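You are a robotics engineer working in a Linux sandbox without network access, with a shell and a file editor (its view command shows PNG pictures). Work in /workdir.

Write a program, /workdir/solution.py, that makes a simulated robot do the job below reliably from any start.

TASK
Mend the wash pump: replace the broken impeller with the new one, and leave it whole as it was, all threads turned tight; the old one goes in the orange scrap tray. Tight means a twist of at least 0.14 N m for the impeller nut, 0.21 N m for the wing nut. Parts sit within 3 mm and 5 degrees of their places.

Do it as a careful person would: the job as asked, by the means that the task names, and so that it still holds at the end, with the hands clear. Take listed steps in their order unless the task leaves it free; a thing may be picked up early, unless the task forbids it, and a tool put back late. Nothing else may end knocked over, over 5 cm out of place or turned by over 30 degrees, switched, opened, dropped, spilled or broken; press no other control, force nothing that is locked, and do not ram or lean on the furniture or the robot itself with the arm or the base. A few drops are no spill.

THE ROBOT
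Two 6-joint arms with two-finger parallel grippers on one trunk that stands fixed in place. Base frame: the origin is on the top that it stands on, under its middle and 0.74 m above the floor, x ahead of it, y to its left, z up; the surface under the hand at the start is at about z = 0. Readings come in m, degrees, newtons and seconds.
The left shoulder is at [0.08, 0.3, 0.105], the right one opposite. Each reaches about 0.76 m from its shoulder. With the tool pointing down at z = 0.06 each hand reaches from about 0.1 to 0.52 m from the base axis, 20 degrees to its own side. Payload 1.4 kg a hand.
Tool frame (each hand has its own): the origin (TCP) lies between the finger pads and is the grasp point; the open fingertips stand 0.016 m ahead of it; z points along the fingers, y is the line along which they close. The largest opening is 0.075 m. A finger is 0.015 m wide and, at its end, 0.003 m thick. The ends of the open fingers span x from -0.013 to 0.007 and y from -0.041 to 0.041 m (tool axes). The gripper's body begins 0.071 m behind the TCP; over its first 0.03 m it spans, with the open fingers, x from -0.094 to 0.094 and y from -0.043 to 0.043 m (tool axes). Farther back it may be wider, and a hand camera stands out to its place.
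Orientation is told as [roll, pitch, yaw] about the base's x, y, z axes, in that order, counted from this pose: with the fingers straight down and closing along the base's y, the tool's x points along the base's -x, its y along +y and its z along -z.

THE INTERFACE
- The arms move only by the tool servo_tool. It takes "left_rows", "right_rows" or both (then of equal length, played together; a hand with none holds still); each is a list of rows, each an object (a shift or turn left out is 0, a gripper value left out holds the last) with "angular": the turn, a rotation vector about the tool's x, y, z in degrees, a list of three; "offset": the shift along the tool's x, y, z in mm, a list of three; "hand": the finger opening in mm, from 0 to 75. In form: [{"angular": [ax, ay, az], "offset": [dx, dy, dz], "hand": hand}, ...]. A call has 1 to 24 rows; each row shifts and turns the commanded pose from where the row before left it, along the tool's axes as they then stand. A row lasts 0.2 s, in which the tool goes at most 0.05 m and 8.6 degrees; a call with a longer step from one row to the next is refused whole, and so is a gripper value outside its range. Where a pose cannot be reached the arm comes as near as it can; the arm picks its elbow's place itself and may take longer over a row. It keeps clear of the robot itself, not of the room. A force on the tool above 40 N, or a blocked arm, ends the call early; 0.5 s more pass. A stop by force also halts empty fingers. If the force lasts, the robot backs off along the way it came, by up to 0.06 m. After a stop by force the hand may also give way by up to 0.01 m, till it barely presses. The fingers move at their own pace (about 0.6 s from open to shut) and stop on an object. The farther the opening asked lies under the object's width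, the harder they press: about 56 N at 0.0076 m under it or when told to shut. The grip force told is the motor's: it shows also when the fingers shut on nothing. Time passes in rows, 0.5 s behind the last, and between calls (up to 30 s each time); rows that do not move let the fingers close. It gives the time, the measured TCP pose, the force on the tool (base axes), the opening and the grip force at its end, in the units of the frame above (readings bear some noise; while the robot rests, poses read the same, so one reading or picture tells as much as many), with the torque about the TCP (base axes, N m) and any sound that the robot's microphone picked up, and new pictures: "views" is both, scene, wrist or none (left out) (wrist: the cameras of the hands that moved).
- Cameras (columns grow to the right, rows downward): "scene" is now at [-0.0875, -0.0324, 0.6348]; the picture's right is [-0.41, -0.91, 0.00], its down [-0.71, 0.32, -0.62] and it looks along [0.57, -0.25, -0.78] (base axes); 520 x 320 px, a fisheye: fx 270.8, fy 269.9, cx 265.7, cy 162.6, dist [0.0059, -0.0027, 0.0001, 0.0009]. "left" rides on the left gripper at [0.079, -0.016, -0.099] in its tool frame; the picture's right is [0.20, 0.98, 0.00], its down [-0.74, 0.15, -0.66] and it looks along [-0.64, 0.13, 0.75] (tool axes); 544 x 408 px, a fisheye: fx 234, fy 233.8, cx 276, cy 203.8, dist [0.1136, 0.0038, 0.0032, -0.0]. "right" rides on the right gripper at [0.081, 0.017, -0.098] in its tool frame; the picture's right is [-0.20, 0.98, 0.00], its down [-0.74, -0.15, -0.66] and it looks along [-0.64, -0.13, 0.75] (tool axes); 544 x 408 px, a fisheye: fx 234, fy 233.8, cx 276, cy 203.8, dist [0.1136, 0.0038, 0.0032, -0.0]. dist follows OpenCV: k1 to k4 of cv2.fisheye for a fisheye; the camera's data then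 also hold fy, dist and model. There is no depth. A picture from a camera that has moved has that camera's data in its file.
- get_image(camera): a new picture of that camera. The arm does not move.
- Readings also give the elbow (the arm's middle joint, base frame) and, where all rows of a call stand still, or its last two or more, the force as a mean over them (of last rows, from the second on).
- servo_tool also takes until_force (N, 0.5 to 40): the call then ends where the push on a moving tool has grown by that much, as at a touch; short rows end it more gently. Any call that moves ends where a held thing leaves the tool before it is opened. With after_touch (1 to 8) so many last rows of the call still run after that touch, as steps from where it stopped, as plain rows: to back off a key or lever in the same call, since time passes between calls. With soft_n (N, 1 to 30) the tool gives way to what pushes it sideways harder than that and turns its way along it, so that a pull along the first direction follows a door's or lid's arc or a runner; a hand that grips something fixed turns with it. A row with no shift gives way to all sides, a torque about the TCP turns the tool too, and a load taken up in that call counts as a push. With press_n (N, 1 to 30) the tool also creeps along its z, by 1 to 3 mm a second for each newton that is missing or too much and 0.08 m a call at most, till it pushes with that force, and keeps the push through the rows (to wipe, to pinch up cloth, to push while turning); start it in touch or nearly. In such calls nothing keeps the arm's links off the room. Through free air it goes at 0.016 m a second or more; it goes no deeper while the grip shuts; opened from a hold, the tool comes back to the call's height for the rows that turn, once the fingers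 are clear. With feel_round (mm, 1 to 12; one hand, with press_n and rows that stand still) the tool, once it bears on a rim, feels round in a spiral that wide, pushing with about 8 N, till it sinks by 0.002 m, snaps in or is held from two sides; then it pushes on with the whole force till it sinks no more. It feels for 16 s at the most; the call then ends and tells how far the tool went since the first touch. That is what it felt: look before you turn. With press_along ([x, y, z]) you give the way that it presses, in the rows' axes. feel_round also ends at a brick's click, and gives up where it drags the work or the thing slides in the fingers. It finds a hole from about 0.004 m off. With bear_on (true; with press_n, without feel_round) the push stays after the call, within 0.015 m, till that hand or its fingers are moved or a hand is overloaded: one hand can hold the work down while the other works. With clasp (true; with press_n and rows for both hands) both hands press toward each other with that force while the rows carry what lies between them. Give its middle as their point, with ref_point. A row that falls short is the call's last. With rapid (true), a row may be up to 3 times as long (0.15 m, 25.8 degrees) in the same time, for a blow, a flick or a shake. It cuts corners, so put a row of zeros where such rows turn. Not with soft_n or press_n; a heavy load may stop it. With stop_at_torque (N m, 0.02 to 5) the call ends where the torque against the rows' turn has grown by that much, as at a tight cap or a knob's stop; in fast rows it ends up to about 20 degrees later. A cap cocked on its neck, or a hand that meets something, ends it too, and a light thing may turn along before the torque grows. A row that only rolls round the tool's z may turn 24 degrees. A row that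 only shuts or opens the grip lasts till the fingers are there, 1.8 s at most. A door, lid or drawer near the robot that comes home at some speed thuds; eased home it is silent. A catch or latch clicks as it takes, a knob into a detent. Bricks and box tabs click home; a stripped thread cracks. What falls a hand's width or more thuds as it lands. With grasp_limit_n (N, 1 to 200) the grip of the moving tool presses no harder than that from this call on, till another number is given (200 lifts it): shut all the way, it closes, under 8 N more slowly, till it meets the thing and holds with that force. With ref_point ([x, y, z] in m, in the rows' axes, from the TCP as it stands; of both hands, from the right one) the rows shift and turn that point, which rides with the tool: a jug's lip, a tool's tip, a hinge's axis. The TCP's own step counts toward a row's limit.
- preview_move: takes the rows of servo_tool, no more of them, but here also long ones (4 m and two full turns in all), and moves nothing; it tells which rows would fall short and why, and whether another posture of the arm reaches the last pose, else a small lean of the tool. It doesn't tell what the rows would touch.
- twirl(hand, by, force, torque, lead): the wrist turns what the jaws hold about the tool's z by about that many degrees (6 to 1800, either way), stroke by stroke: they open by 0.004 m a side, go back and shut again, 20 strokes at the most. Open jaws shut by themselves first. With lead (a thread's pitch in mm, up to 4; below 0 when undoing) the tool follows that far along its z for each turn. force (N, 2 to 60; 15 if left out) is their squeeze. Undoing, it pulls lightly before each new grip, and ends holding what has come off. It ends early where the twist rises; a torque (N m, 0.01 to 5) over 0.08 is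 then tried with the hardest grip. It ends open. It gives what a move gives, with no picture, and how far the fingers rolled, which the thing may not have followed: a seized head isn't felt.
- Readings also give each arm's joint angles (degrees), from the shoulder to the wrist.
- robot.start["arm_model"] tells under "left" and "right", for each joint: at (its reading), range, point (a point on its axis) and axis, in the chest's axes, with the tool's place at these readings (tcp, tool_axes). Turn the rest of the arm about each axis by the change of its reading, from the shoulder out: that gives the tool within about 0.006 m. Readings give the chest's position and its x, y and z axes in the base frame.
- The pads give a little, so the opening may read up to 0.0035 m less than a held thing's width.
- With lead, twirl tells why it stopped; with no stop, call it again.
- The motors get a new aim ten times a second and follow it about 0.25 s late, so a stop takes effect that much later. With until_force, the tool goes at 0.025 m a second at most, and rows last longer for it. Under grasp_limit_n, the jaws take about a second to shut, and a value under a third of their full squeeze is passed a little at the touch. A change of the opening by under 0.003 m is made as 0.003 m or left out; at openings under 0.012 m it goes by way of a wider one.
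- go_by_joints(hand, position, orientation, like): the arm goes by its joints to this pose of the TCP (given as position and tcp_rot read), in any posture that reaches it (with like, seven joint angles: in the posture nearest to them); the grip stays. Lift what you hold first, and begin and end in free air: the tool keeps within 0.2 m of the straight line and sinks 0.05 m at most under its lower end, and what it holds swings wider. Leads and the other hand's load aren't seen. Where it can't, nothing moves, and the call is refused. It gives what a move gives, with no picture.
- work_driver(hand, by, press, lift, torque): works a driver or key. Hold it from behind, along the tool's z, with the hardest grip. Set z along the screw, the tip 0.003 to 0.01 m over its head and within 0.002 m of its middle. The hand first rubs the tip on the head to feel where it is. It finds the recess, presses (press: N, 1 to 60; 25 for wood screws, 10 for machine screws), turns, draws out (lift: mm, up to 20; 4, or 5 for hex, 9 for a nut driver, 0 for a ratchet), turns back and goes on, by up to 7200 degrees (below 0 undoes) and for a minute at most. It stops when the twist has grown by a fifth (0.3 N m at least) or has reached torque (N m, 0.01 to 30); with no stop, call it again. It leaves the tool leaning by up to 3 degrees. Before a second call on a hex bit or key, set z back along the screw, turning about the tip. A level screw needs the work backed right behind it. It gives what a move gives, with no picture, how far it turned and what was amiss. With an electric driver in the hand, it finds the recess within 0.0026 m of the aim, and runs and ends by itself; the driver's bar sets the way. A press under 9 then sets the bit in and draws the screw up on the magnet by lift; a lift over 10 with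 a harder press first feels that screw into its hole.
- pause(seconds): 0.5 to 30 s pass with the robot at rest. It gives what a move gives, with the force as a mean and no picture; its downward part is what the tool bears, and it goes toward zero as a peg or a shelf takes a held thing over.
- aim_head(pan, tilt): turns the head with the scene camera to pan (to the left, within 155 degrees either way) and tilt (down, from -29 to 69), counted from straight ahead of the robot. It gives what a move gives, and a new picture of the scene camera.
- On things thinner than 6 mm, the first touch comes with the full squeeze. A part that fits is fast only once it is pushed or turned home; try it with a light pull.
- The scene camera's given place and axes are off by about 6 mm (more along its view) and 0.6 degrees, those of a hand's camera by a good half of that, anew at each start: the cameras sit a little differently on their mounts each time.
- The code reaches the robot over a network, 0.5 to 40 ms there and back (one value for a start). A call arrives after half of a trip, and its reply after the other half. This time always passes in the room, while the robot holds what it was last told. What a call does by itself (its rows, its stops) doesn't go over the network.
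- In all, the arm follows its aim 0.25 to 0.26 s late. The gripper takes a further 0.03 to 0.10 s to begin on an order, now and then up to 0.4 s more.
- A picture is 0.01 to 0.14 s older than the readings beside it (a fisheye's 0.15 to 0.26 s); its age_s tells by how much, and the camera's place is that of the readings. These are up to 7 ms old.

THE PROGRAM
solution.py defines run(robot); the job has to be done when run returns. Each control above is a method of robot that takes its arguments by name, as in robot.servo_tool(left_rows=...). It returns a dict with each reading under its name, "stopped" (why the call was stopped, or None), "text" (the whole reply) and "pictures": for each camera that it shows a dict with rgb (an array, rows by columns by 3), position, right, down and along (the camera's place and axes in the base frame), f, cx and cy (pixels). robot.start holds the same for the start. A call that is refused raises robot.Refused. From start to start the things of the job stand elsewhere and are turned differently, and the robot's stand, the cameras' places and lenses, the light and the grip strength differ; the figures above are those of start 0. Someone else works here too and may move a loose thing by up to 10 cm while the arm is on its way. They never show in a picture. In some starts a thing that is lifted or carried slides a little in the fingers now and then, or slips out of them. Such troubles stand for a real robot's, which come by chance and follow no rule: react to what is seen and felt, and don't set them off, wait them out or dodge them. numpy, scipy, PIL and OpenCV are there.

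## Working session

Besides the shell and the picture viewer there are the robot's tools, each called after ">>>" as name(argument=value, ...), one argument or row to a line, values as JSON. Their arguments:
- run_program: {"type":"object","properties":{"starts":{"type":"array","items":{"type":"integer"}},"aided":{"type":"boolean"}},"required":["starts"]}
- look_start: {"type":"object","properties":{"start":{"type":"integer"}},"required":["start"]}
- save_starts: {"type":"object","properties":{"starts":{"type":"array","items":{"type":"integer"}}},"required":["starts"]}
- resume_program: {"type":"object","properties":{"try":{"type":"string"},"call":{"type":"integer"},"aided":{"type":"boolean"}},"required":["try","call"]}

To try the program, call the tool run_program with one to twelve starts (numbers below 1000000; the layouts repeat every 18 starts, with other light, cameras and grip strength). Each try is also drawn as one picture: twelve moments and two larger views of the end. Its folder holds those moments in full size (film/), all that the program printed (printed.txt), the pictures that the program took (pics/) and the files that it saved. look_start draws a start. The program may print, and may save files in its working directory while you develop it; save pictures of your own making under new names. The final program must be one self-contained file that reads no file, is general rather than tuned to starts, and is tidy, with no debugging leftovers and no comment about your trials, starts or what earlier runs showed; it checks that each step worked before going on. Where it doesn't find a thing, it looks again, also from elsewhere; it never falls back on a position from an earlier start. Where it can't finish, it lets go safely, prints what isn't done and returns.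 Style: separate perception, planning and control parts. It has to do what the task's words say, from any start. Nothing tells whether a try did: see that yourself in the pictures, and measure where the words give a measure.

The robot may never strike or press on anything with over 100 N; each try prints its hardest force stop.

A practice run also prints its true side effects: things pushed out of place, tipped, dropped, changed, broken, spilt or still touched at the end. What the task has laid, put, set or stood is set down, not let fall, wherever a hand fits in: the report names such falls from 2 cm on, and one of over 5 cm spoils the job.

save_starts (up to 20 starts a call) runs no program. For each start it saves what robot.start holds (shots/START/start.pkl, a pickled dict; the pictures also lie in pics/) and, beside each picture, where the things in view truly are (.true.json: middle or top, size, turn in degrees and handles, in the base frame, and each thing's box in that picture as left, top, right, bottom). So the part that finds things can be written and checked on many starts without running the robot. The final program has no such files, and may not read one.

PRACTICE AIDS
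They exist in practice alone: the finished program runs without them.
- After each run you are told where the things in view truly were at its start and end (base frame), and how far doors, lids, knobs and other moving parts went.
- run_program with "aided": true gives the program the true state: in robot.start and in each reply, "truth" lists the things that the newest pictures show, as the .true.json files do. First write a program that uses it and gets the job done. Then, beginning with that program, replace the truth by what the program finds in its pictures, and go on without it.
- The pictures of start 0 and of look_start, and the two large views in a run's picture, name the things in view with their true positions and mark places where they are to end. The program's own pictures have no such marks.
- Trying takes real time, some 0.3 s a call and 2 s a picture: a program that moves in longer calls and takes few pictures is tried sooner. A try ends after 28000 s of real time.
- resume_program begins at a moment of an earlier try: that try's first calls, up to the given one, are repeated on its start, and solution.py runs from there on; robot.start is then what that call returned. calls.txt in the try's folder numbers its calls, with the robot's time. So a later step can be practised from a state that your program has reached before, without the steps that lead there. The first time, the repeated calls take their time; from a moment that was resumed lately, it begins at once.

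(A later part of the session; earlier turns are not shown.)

```bash
cd /workdir; cat src/k_mechanic.py src/l_job.py
```

```text
# ======================================================================================
# Control: taking parts, setting them down and fitting them
# ======================================================================================

class Mechanic:
    def __init__(self, world, arms, lookout):
        self.world, self.arms, self.lookout, self.planner = world, arms, lookout, arms.planner

    def reach_for(self, part, destination, way=1):
        """Brings a hand over a part and makes sure of the part's place; gives the hand and its hold."""
        world = self.world
        seated = part.parent is world.pump
        for _ in range(4):
            plan = self.planner.grasp(part, destination) or self.planner.grasp(part, self.planner.on_board)
            if plan is None:
                raise Trouble(f'neither hand can take the {part.kind.name} and bring it on')
            hand, hold, planned = self.arms.hand_of(plan[0]), plan[1], part.place
            if seated and part.kind.tight:
                spanner = Spanner(world, hand, part, hold, way)
                hold = inverse(planned) @ spanner.pose_at(spanner.first_twist)
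            top = max(part.kind.height + 20, STUD_TOP + 10 - part.seat[2, 3] if seated else 0)
            self.arms.travel(hand, raised(planned @ hold, top - part.kind.tips), part.kind.gape)
            self.lookout.spot(hand, world.pump if seated else part)
            self.square_up(part, planned)
            distance, angle = gap(planned, part.place)
            if distance < 8 and angle < 8:
                return hand, hold
        raise Trouble(f'the {part.kind.name} does not stay in its place')

    @staticmethod
    def square_up(part, planned):
        """Of the turns in which a part looks the same, keeps the one nearest to the planned one."""
        turned_by = yaw_of(inverse(planned) @ part.place)
        part.displace(upright(0, 0, 0, (wrap(turned_by, part.kind.period) if part.kind.period else 0) - turned_by))

    def close_in(self, hand, part, hold):
        """Lowers the open fingers round a part."""
        mark = self.world.pump if part.parent is self.world.pump else part
        if not hand.move(raised(part.place @ hold, 3), 8, until_force=15):
            raise Trouble(f'the fingers have met something beside the {part.kind.name}')
        self.world.see(hand.look(), mark)
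        guard = {'until_force': 8} if part.toppled else {}
        hand.move(part.place @ hold, 3, trim=True, **guard)
        hand.settle(**guard)

    def pick(self, part, destination):
        """Takes a part off the pump or the table; gives the hand that holds it."""
        world, kind = self.world, part.kind
        hand, hold = self.reach_for(part, destination)
        self.close_in(hand, part, hold)
        seated = part.parent is world.pump
        lift = kind.entry + 4 if seated else 10
        if seated and kind.tight:
            part.landmark, lift = False, 0
            Spanner(world, hand, part, hold, 1).undo()
        elif part.toppled:
            hand.pinch()
        else:
            hand.grip(kind.width - 4.5)
        if not hand.holds(part):
            part.lost = True
            raise Trouble(f'the fingers have missed the {kind.name}')
        start = hand.aimed
        part.take(hand.tool)
        hand.load = part
        if seated:
            world.pump.loosen((0.3, 0.3, 0, 0, 0, 0.2))
        if lift and not self.draw_up(hand, raised(start, lift)):
            self.let_go(hand, kind.gape)
            part.hand_over(world.pump if seated else None, np.ones(6))
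            raise Trouble(f'the {kind.name} is stuck')
        self.arms.rise(hand, 15)
        world.see(hand.look(), part)
        return hand

    @staticmethod
    def draw_up(hand, T):
        """Lifts a held part to a pose without pulling the pump along; tells whether it came."""
        return any(hand.move(T, 4, until_force=8 if hand.load.kind.tight else 15) for _ in range(4))

    def let_go(self, hand, opening):
        hand.load = None
        hand.grip(opening)

    def lower_until_borne(self, hand, at):
        """Lowers a part in steps until something bears it; gives the height at which that happened."""
        hand.move(at(5), 10)
        free = hand.force[2]
        for height in (1, -2, -4.5, -7, -9.5, -12):
            if not hand.move(at(height), 2, until_force=8) or hand.force[2] - free > 4 and height < 0:
                break
        return (inverse(at(0)) @ hand.place)[:3, 3] @ at(0)[2, :3]

    def set_down(self, hand, part, place, opening):
        def at(height):
            return raised(place @ inverse(part.T), height)

        if self.lower_until_borne(hand, at) > 5:
            raise Trouble(f'something is in the way of the {part.kind.name}')
        self.let_go(hand, opening)
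        part.stand()
        self.arms.rise(hand, part.kind.height - part.kind.tips + 22)
        self.lookout.spot(hand, part)

    def park(self, hand, part, place):
        world = self.world
        self.arms.travel(hand, raised(place @ inverse(part.T), 35))
        view = hand.look()
        world.see(view, part)
        world.map_board(view, np.hypot(*(world.cells - place[:3, 3])[:, :2].T) < part.kind.radius + 25)
        if not self.planner.has_room(part, place, self.planner.obstacles(part), 5):
            raise Trouble(f'the place for the {part.kind.name} is not free')
        self.set_down(hand, part, place, part.kind.gape)

    def put_aside(self, hand, part):
        """Sets a part on the board, so that it can be looked at and taken anew."""
        place = self.planner.on_board(hand.tool, part, inverse(part.T))
        if place is None:
            raise Trouble(f'there is no room for the {part.kind.name}')
        self.park(hand, part, place)

    def stand_up(self, hand, part):
        """Sets a toppled part on the board, tipped so far that it should fall on its foot, and finds it again."""
        T = righting_pose(part)
        place = self.planner.on_board(hand.tool, part, T)
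        if place is None:
            raise Trouble(f'there is no room to stand the {part.kind.name} up')
        self.arms.travel(hand, raised(place @ T, 25))
        hand.move(raised(place @ T, 3), 5, until_force=8)
        self.let_go(hand, part.kind.gape)
        part.lose(place)
        self.arms.rise(hand, 40)
        self.lookout.find(part)

    def scrap(self, hand, part, place):
        world = self.world
        for _ in range(4):
            self.arms.travel(hand, raised(place @ inverse(part.T), 50))
            world.see(self.lookout.spot(hand, world.tray), part)
            planned, place = place, self.planner.in_tray(hand.tool, part, inverse(part.T))
            if place is None:
                raise Trouble('the tray is out of reach')
            if flat_distance(planned[:3, 3], place[:3, 3]) < 8:
                self.set_down(hand, part, shifted(planned, place[:3, 3] - planned[:3, 3]), part.kind.width + 12)
                if not world.is_scrapped():
                    raise Trouble(f'the {part.kind.name} is not in the tray')
                return
        raise Trouble('the tray does not stay in its place')

    def slide_on(self, hand, part, place):
        """Lowers a part over its guides as far as it should go, or until it is stuck on them."""
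        world, kind = self.world, part.kind
        on_pump, rest = inverse(world.pump.place) @ place, THREAD if kind.tight else 0.0

        def at(height):
            return world.pump.place @ raised(on_pump, height) @ inverse(part.T)

        def take_aim():
            view = hand.look()
            return all([world.see(view, world.pump), world.see(view, part)])

        self.arms.travel(hand, at(max(kind.entry, STUD_TOP - on_pump[2, 3]) + 12))
        view = self.lookout.spot(hand, world.pump)
        world.see(view, part)
        self.arms.go(hand, at(kind.entry + 8))
        hand.make_up((0, 0, 0.8, 0, 0, 0))
        for _ in range(4):
            take_aim()
            for height in (5, 3.5, 2.2, 1.5, 1.0):
                hand.move(at(kind.entry + height), 2, trim=True)
                if height < 3 and np.hypot(*world.off_seat(part)[:2, 3]) < 0.45:
                    break
            if hand.move(at(kind.entry - 3), 1.5, trim=True, until_force=9):
                hand.move(at(rest - 3), 1.5 if kind.tight else 3, until_force=9 if kind.tight else 12)
            hand.tool.strain()
            world.pump.loosen((0.3, 0.3, 0, 0, 0, 0.2))
            take_aim()
            hand.tool.strain()
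            if world.off_seat(part)[2, 3] < rest + (2.5 if kind.tight else 2):
                return
            if not self.draw_up(hand, at(kind.entry + 7)):
                return
        self.put_aside(hand, part)
        raise Trouble(f'the {kind.name} does not go on')

    def fit(self, hand, part, place):
        world, kind = self.world, part.kind
        self.slide_on(hand, part, place)
        hold, off = inverse(part.T), world.off_seat(part)
        hand.load = None
        if kind.tight:
            part.put(world.pump, part.seat @ upright(0, 0, THREAD, yaw_of(off)), (0.1, 0.1, 0.1, 0.1, 0.1, 3))
            part.unwound = THREAD
            usual = self.planner.spinning_hold(hand.tool, part)
            spanner = Spanner(world, hand, part, hold if usual is None else usual, -1)
            spanner.hold = hold
            spanner.do_up()
        else:
            place = upright(*off[:2, 3], 0, yaw_of(off)) if off[2, 3] < 2 else off
            part.put(world.pump, part.seat @ place, (0.7, 0.7, 0.7, 0.7, 0.7, 0.7))
        self.leave(hand, part)

    def fasten(self, nut):
        """Goes on with a nut that is on its thread already."""
        hand, hold = self.reach_for(nut, self.planner.on_pump, -1)
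        self.close_in(hand, nut, hold)
        spanner = Spanner(self.world, hand, nut, hold, -1)
        spanner.take_hold()
        spanner.do_up()
        self.leave(hand, nut)

    def leave(self, hand, part):
        """Lets go of a part on the pump and checks that it sits right."""
        world, kind = self.world, part.kind
        hand.grip(kind.gape)
        self.arms.rise(hand, kind.height - kind.tips + 20)
        view = self.lookout.spot(hand, world.pump)
        if kind.tight:
            part.loosen((0, 0, 2, 0, 0, 4))
        if not world.see(view, part) and not kind.tight:
            part.lost = True
            raise Trouble(f'the {kind.name} has not stayed on the pump')
        off = world.off_seat(part)
        if not world.sits_right(part):
            part.unwound, part.askew = np.clip(off[2, 3], 0, THREAD), True
            raise Trouble(f'the {kind.name} does not sit right')
        if kind.tight:
            part.put(world.pump, part.seat @ upright(0, 0, 0, yaw_of(off)), (0.1, 0.1, 0.1, 0.1, 0.1, 3))
        part.landmark = kind is HOUSING

    def lay_down(self, hand):
        """The last resort: lowers a part straight down until something bears it, and lets go."""
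        part = hand.load
        hand.move(raised(hand.aimed, -part.position[2] - 5), 5, until_force=8)
        self.let_go(hand, part.kind.gape)
        part.stand()

    def back_off(self):
        """After a trouble: lets go of what is not carried, and gets clear of the work."""
        for hand in self.arms.hands:
            if not hand.retired:
                try:
                    if hand.load is None and hand.opening < 70:
                        hand.grip(min(75, max(hand.opening + 16, 42)))
                    self.arms.rise(hand, min(50, max(0, self.arms.WAITING_HEIGHT - hand.place[2, 3])))
                except Exception as trouble:
                    print(f'Also, {trouble}.')


# ======================================================================================
# The job
# ======================================================================================

class Job:
    ATTEMPTS = 6

    def __init__(self, robot):
        self.world = World()
        self.arms = Arms(robot, self.world)
        self.lookout = Lookout(robot, self.world, self.arms)
        self.mechanic = Mechanic(self.world, self.arms, self.lookout)
        self.done = 0

    def steps(self):
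        world = self.world
        steps = [('find the pump', self.lookout.survey), ('learn how the hands are off', self.lookout.calibrate)]
        steps += [(f'take off the {part.kind.name}', partial(self.take_off, part))
                  for part in world.nuts + [world.housing, world.ring, world.cap]]
        steps += [('put the old impeller in the tray', self.scrap)]
        steps += [(f'fit the {part.kind.name}', partial(self.fit, part))
                  for part in [world.new, world.cap, world.ring, world.housing] + world.nuts[::-1]]
        return steps + [('check the scrap tray', self.check_scrap), ('take the hands away', self.withdraw)]

    def locate(self, *things):
        for thing in (self.world.pump,) + things:
            if thing.lost:
                self.lookout.find(thing)

    def bring(self, part, destination, deliver):
        """Takes a part from wherever it is and delivers it; a hold that will not do is changed on the board."""
        for _ in range(5):
            hand = self.arms.hand_of(part.parent) if part.held else self.mechanic.pick(part, destination)
            if part.toppled:
                self.mechanic.stand_up(hand, part)
                continue
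            place = destination(hand.tool, part, inverse(part.T))
            if place is not None:
                return deliver(hand, part, place)
            self.mechanic.put_aside(hand, part)
        raise Trouble(f'the {part.kind.name} cannot be brought to its place')

    def take_off(self, part):
        self.locate(part)
        if part.parent is not None or flat_distance(part.position, self.world.pump.position) < 130:
            self.bring(part, self.arms.planner.on_board, self.mechanic.park)

    def scrap(self):
        self.locate(self.world.tray, self.world.old)
        if not self.world.is_scrapped():
            self.bring(self.world.old, self.arms.planner.in_tray, self.mechanic.scrap)

    def check_scrap(self):
        self.lookout.revisit(self.world.tray)
        self.lookout.revisit(self.world.old)
        self.scrap()

    def fit(self, part):
        self.locate(part)
        if part.kind.tight and part.parent is self.world.pump and not part.askew:
            self.mechanic.fasten(part)
        elif part.kind.tight or not self.world.sits_right(part):
            self.bring(part, self.arms.planner.on_pump, self.mechanic.fit)

    def withdraw(self):
        for hand in self.arms.hands:
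            self.arms.retire(hand)

    def attempt(self, name, action):
        """Tries a step until it works; tells whether it did."""
        for _ in range(self.ATTEMPTS):
            try:
                action()
                return True
            except Exception as trouble:      # whatever it is, the hands must not be left in the work
                print(f'Trying to {name}: {trouble}.')
                self.mechanic.back_off()
        return False

    def give_up(self):
        """Sets down what a hand still holds and takes the hands away."""
        for hand in self.arms.hands:
            if hand.load:
                self.attempt(f'set down the {hand.load.kind.name}', partial(self.take_off, hand.load))
            if hand.load:
                self.attempt(f'let go of the {hand.load.kind.name}', partial(self.mechanic.lay_down, hand))
        self.attempt('take the hands away', self.withdraw)

    def run(self):
        steps = self.steps()
        while self.done < len(steps) and self.attempt(*steps[self.done]):
            self.done += 1
        if self.done == len(steps):
            torques = ', '.join(f'{nut.kind.name} {nut.torque:.2f}' for nut in [self.world.cap] + self.world.nuts)
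            print(f'The pump is mended. Tightened to (N m): {torques}.')
        else:
            self.give_up()
            print('Not done: ' + '; '.join(name for name, _ in steps[self.done:]) + '.')


def run(robot):
    Job(robot).run()
```

```bash
cd /workdir; cat src/h_hand.py src/i_lookout.py
```

```text
# ======================================================================================
# Control: the head, and one arm with its gripper and camera. Poses are true ones, not readings.
# ======================================================================================

class Trouble(Exception):
    """A step did not work out."""


class Head:
    def __init__(self, robot, belief):
        self.robot, self.neck = robot, Frame(belief)
        self.camera = Frame(belief, self.neck, np.eye(4), (5, 5, 9, 0.6, 0.6, 0.6))

    def look(self, pan):
        picture = self.robot.aim_head(pan=pan, tilt=62 - abs(pan) / 7)['pictures']['scene']
        self.neck.put(None, camera_pose(picture), (1, 1, 1, 0.1, 0.1, 0.1))
        return View(picture, self.camera, Shape())


class Hand:
    """The aim is the reading that the arm should come to; the command is the aim plus a trim against friction."""

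    MOST_ROWS = 24
    MOST_TRIM = np.array([6, 6, 6, 1.5, 1.5, 1.5])

    def __init__(self, robot, side, belief):
        start = robot.start
        chest = pose(np.array(start['chest position']) * 1000, squared(np.array(start['chest axes'], float).T))
        self.robot, self.side = robot, side
        self.chain = Chain(start['arm_model'][side], chest)
        self.tool = ToolFrame(belief, self.chain, 1 if side == 'right' else -1)
        self.note(start)
        self.aim = self.command = self.reading
        self.trim = np.zeros(6)
        self.mount = inverse(self.reading) @ camera_pose(start['pictures'][side])
        self.camera = Frame(belief, self.tool, self.mount, (3, 3, 4.5, 0.4, 0.4, 0.4))
        self.load = None
        self.still, self.retired = True, False
        self.wary = False         # whether the last way ended on something
        self.gentle = False       # whether the grip's force is limited

    def note(self, reply):
        def value(name):
            return np.array(reply[f'{self.side}_{name}'], float)

        axes = Rotation.from_euler('xyz', value('tcp_rot'), degrees=True).as_matrix() @ TOOL_DOWN
        self.reading = pose(value('position') * 1000, axes)
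        self.force = value('mean force' if f'{self.side}_mean force' in reply else 'wrist_force')
        self.torque, self.opening, self.squeeze = value('wrist_torque'), value('opening') * 1000, value('grasp_force')
        self.joint_angles = value('joint angles').tolist()
        self.tool.read(self.reading)

    @property
    def place(self):
        return self.tool.place

    @property
    def aimed(self):
        """The true pose that the arm was last sent to."""
        return self.tool.place_at(self.chain.solve(self.aim, self.tool.angles))

    @property
    def miss(self):
        """The shift and the turn, in the base's axes, that friction has left between the reading and the aim."""
        return np.r_[self.aim[:3, 3] - self.reading[:3, 3], turn_vector(self.aim[:3, :3] @ self.reading[:3, :3].T)]

    @property
    def points(self):
        """Points all over the gripper and its load, in the tool's frame."""
        points = gripper_points(5 * int(np.ceil(self.opening / 5)), self.tool.camera_side)
        return np.vstack([points, carry(self.load.T, part_points(self.load.kind))]) if self.load else points

    def holds(self, part):
        return self.squeeze > 5 and -2.5 < self.opening - part.kind.width < (22 if part.toppled else 2.5)

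    def play(self, rows, **options):
        """Sends rows; tells whether they all ran."""
        for first in range(0, len(rows), self.MOST_ROWS):
            reply = self.robot.servo_tool(**{f'{self.side}_rows': rows[first:first + self.MOST_ROWS]}, **options)
            self.note(reply)
            stopped = reply['stopped'] or 'out of reach' in reply['text']
            self.still = not stopped and len(rows) > 1 and not rows[-1] and not rows[-2]
            if stopped:
                self.aim = self.command = self.reading
                self.trim = np.zeros(6)
            if self.load and ('left the tool' in (reply['stopped'] or '') or not self.holds(self.load)):
                part, self.load = self.load, None
                part.lose(part.place)
                raise Trouble(f'the {part.kind.name} has slipped out of the fingers')
            if stopped:
                return False
        return True

    def rows_along(self, readings, pace, swing):
        rows = []
        for aim in readings:
            start, goal = self.command, pose(aim[:3, 3] + self.trim[:3], turn(self.trim[3:]) @ aim[:3, :3])
            distance, angle = gap(start, goal)
            count = max(1, int(np.ceil(distance / pace - 1e-6)), int(np.ceil(angle / swing - 1e-6)))
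            for number in range(count):
                following = between(start, goal, (number + 1) / count)
                step = step_of(inverse(self.command) @ following)
                rows.append({'offset': step[:3].tolist(), 'angular': step[3:].tolist()})
                self.aim, self.command = aim, following
        return rows

    def rows_through(self, poses, pace=30.0, swing=8.0):
        """Rows that lead through true poses, leaning a little where the wrist is at its limit."""
        poses = [within_reach(self.tool, T, 0.3, 6) for T in poses]
        if any(T is None for T in poses):
            raise Trouble(f'the {self.side} arm cannot reach there')
        return self.rows_along([self.chain.forward(self.tool.angles_for(T))[0] for T in poses], pace, swing)

    def make_up(self, shares):
        """Adds shares of the miss to the trim, which the next rows bring in."""
        self.trim = np.clip(self.trim + self.miss * shares, -self.MOST_TRIM, self.MOST_TRIM)

    def move(self, T, pace=30.0, trim=False, **options):
        """Goes straight to a pose; with trim it also makes up for its sideways miss so far."""
        if trim:
            self.make_up((0.8, 0.8, 0, 0.8, 0.8, 0.8))
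        start = self.aimed
        distance, angle = gap(start, T)
        count = int(np.ceil(max(distance / 30, angle / 7, 0.01)))
        rows = self.rows_through([between(start, T, (n + 1) / count) for n in range(count)], pace, 7.5)
        return self.play(rows + [{}, {}], **options)

    def swing(self, waypoints, opening=None):
        """Goes through joint angles, each leg straight in the joints."""
        readings, start = [], self.chain.solve(self.aim, self.tool.angles)
        self.anchor()
        for goal in waypoints:
            distance, angle = gap(self.chain.forward(start)[0], self.chain.forward(goal)[0])
            count = int(np.ceil(max(distance / 27, angle / 7.3, np.abs(goal - start).max() / 9, 0.01)))
            readings += [self.chain.forward(start + (goal - start) * (n + 1) / count)[0] for n in range(count)]
            start = goal
        rows = self.rows_along(readings, 40.0, 8.5)
        if opening is not None:
            rows[len(rows) // 2]['hand'] = float(opening)
        self.wary = not self.play(rows + [{}, {}], **({'until_force': 15} if self.wary else {}))
        return not self.wary

    def anchor(self):
        """Tells the robot the aim outright, since the sum of many rows drifts."""
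        orientation = Rotation.from_matrix(self.aim[:3, :3] @ TOOL_DOWN).as_euler('xyz', degrees=True)
        self.trim = np.zeros(6)
        with suppress(self.robot.Refused):
            self.note(self.robot.go_by_joints(hand=self.side, position=(self.aim[:3, 3] / 1000).tolist(),
                                              orientation=orientation.tolist(), like=self.joint_angles))
            self.command = self.aim

    def settle(self, **options):
        """Makes up for what friction leaves between the aim and the reading."""
        for _ in range(2):
            if np.linalg.norm(self.miss[:3]) < 0.6 and np.linalg.norm(self.miss[3:]) < 0.6:
                break
            self.make_up(1)
            self.play(self.rows_along([self.aim], 10, 7.5) + [{}, {}], **options)

    def grip(self, opening):
        options, self.gentle = {'grasp_limit_n': 200} if self.gentle else {}, False
        self.play([{'hand': float(opening)}, {}, {}], **options)

    def pinch(self):
        """Shuts lightly on whatever is between the fingers."""
        self.gentle = True
        self.play([{'hand': 0.0}, {}, {}, {}], grasp_limit_n=16)

    def look(self):
        if not self.still:
            self.play([{}, {}])
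        picture = self.robot.get_image(camera=self.side)['pictures'][self.side]
        self.reading = camera_pose(picture) @ inverse(self.mount)
        self.tool.read(self.reading)
        screen = Shape().add(gripper_screen(round(float(self.opening))), inverse(self.camera.T))
        return View(picture, self.camera, screen)


class Arms:
    """Both arms. One works at a time, while the other waits to the side."""

    WAITING_HEIGHT = 185.0

    def __init__(self, robot, world):
        self.hands = [Hand(robot, side, world.belief) for side in ('left', 'right')]
        self.planner = Planner(world, [hand.tool for hand in self.hands])

    def hand_of(self, tool):
        return next(hand for hand in self.hands if hand.tool is tool)

    def travel(self, hand, T, opening=None):
        """Brings a hand to a pose, leaning as it must, by a clear way."""
        for other in self.hands:
            if other is not hand:
                self.retire(other)
        hand.retired = False
        self.go(hand, T, opening)

    def go(self, hand, T, opening=None):
        goal, points = within_reach(hand.tool, T), hand.points
        if opening is not None:
            points = np.vstack([points, gripper_points(int(opening), hand.tool.camera_side)])
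        waypoints = None if goal is None else self.planner.route(hand.tool, hand.aimed, goal, points)
        if waypoints is None:
            raise Trouble(f'there is no clear way for the {hand.side} arm')
        if not hand.swing(waypoints, opening):
            raise Trouble(f'the {hand.side} arm was stopped on its way')

    def retire(self, hand):
        if not hand.retired:
            outward = -55 * hand.tool.camera_side
            self.go(hand, down(hand.chain.foot + 260 * direction(outward) + self.WAITING_HEIGHT * UP, outward))
            hand.retired = True

    def rise(self, hand, height):
        """Straight up, for as long as nothing holds the hand back; tells whether it got there."""
        goal = within_reach(hand.tool, raised(hand.aimed, height), 1.0)
        return goal is not None and hand.move(goal, 10, until_force=15)


# ======================================================================================
# Control: where the cameras are taken to learn about the arms and to find things
# ======================================================================================

class Lookout:
    PUMP_OUTLOOKS = ((20, 190, 0), (10, 175, -80), (20, 165, 0), (10, 175, 80), (40, 185, 30))

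    def __init__(self, robot, world, arms):
        self.world, self.arms, self.head = world, arms, Head(robot, world.belief)
        self.everywhere = spots_near(((NEAR_LIMIT + FAR_LIMIT) / 2, 0), 620)

    def survey(self):
        """Takes the arms out of the head's view, finds the things and maps the bare board."""
        world = self.world
        for hand in self.arms.hands:
            self.arms.retire(hand)
        for pan in (0, -35, 35):
            view = self.head.look(pan)
            for thing in (world.pump, world.tray, world.new):
                if thing.lost:
                    world.search(view, thing, self.everywhere)
            world.map_board(view, ~world.bare)
            if not any(thing.lost for thing in world.things):
                break
        if world.pump.lost:
            self.find(world.pump)

    def calibrate(self):
        """Learns how each hand's camera and joints are off, and how the wing nuts are turned."""
        world, scores = self.world, 0
        for hand in self.arms.hands:
            self.learn_camera(hand)
            for short, height, twist in self.PUMP_OUTLOOKS:
                self.hover(hand, world.pump.position, height, twist, short)
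                view = self.spot(hand, world.pump)
                scores = scores + np.array([world.turn_scores(view, nut) for nut in world.nuts])
        for nut, row in zip(world.nuts, scores):
            nut.displace(upright(0, 0, 0, 5 * np.argmax(row)))

    def learn_camera(self, hand):
        found = 0
        for bearing in (0, 25, -25):
            place = hand.chain.foot + 240 * direction(bearing) + 180 * UP
            self.arms.travel(hand, down(place, bearing), 45)
            for opening in (45, 15, 75):
                hand.grip(opening)
                found += self.world.see_fingers(hand.look(), hand.tool, hand.opening)
            if found >= 3:
                break
        if not found:
            raise Trouble(f'the {hand.side} camera does not show the fingers')
        about_fingertips = spread((0.1, 0.1, 0.1, 0.5, 0.5, 0.5), inverse(hand.camera.T))
        self.world.belief.loosen(hand.camera.slot, about_fingertips)

    def hover(self, hand, point, height, twist=0.0, short=0.0):
        """Holds a hand's camera over a point."""
        bearing = hand.chain.bearing(point)
        reach = max(flat_distance(point, hand.chain.foot) - short, 170)
        place = hand.chain.foot + reach * direction(bearing) + height * UP
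        self.arms.travel(hand, down(place, bearing + twist), None if hand.load else 75)

    def spot(self, hand, thing):
        """Makes sure of a thing's place with a new picture, and gives that."""
        view = hand.look()
        thing.lost = not self.world.follow(view, thing)
        if thing.lost:
            raise Trouble(f'the {thing.kind.name} is not where it was')
        return view

    def revisit(self, thing):
        """Looks whether a thing that was left on the table is still about there."""
        if not thing.held:
            thing.lost = not any(self.world.follow(view, thing) for view in self.views(thing, thing.position, (0, 45)))

    def is_near_pump(self, thing, point):
        pump = self.world.pump
        return thing is not pump and not pump.lost and flat_distance(point, pump.position) < 150

    def views(self, thing, point, twists, closer=0):
        """Pictures of a point from a hand's camera, turned in various ways."""
        hands = [self.arms.hand_of(tool) for tool in self.arms.planner.nearest_tools(point)]
        height = (190 if self.is_near_pump(thing, point) or thing.kind.radius > 50 else 130) - closer
        for twist in twists:
            for hand in hands:
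                try:
                    self.hover(hand, point, height, twist, 10)
                except Trouble:
                    continue
                yield hand.look()
                break

    def pick_out(self, view, thing, point, reach):
        """Searches a picture for a lost thing near a point, on the pump too; tells whether it is there."""
        world, areas = self.world, [spots_near(point, reach)]
        if self.is_near_pump(thing, point) and world.follow(view, world.pump) and thing.seat is not None:
            if world.search_seat(view, thing):
                return True
            areas.append(world.spots_on_pump())
        return world.search(view, thing, *areas)

    def look_round(self, thing, point, twists=(0, -70, 70)):
        """Looks for a lost thing near a point, and once more from nearer by; tells whether it is there."""
        point = np.array(point)
        for view in self.views(thing, point, twists):
            if self.pick_out(view, thing, point, 180):
                seen = thing.place
                for other in self.views(thing, seen[:3, 3], (35, -35), 30):
                    thing.lose(seen)
                    if self.pick_out(other, thing, seen[:3, 3], 0) and flat_distance(seen[:3, 3], thing.position) < 20:
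                        return True
                thing.lose(seen)
        return False

    def find(self, thing):
        """Looks for a lost thing where it was last, then with the head, then all over the table."""
        if np.any(thing.position) and self.look_round(thing, thing.position):
            return
        if thing.kind.radius > 20:
            for pan in (0, -35, 35):
                for hand in self.arms.hands:
                    self.arms.retire(hand)
                if self.world.search(self.head.look(pan), thing, self.everywhere):
                    thing.lost = True
                    if self.look_round(thing, thing.position):
                        return
        points = [(x, y, 0) for x in (190, 350) for y in range(-450, 451, 180)]
        for point in sorted(points, key=lambda point: flat_distance(point, thing.position)):
            if self.look_round(thing, point, (0,)):
                return
        raise Trouble(f'the {thing.kind.name} cannot be found')
```

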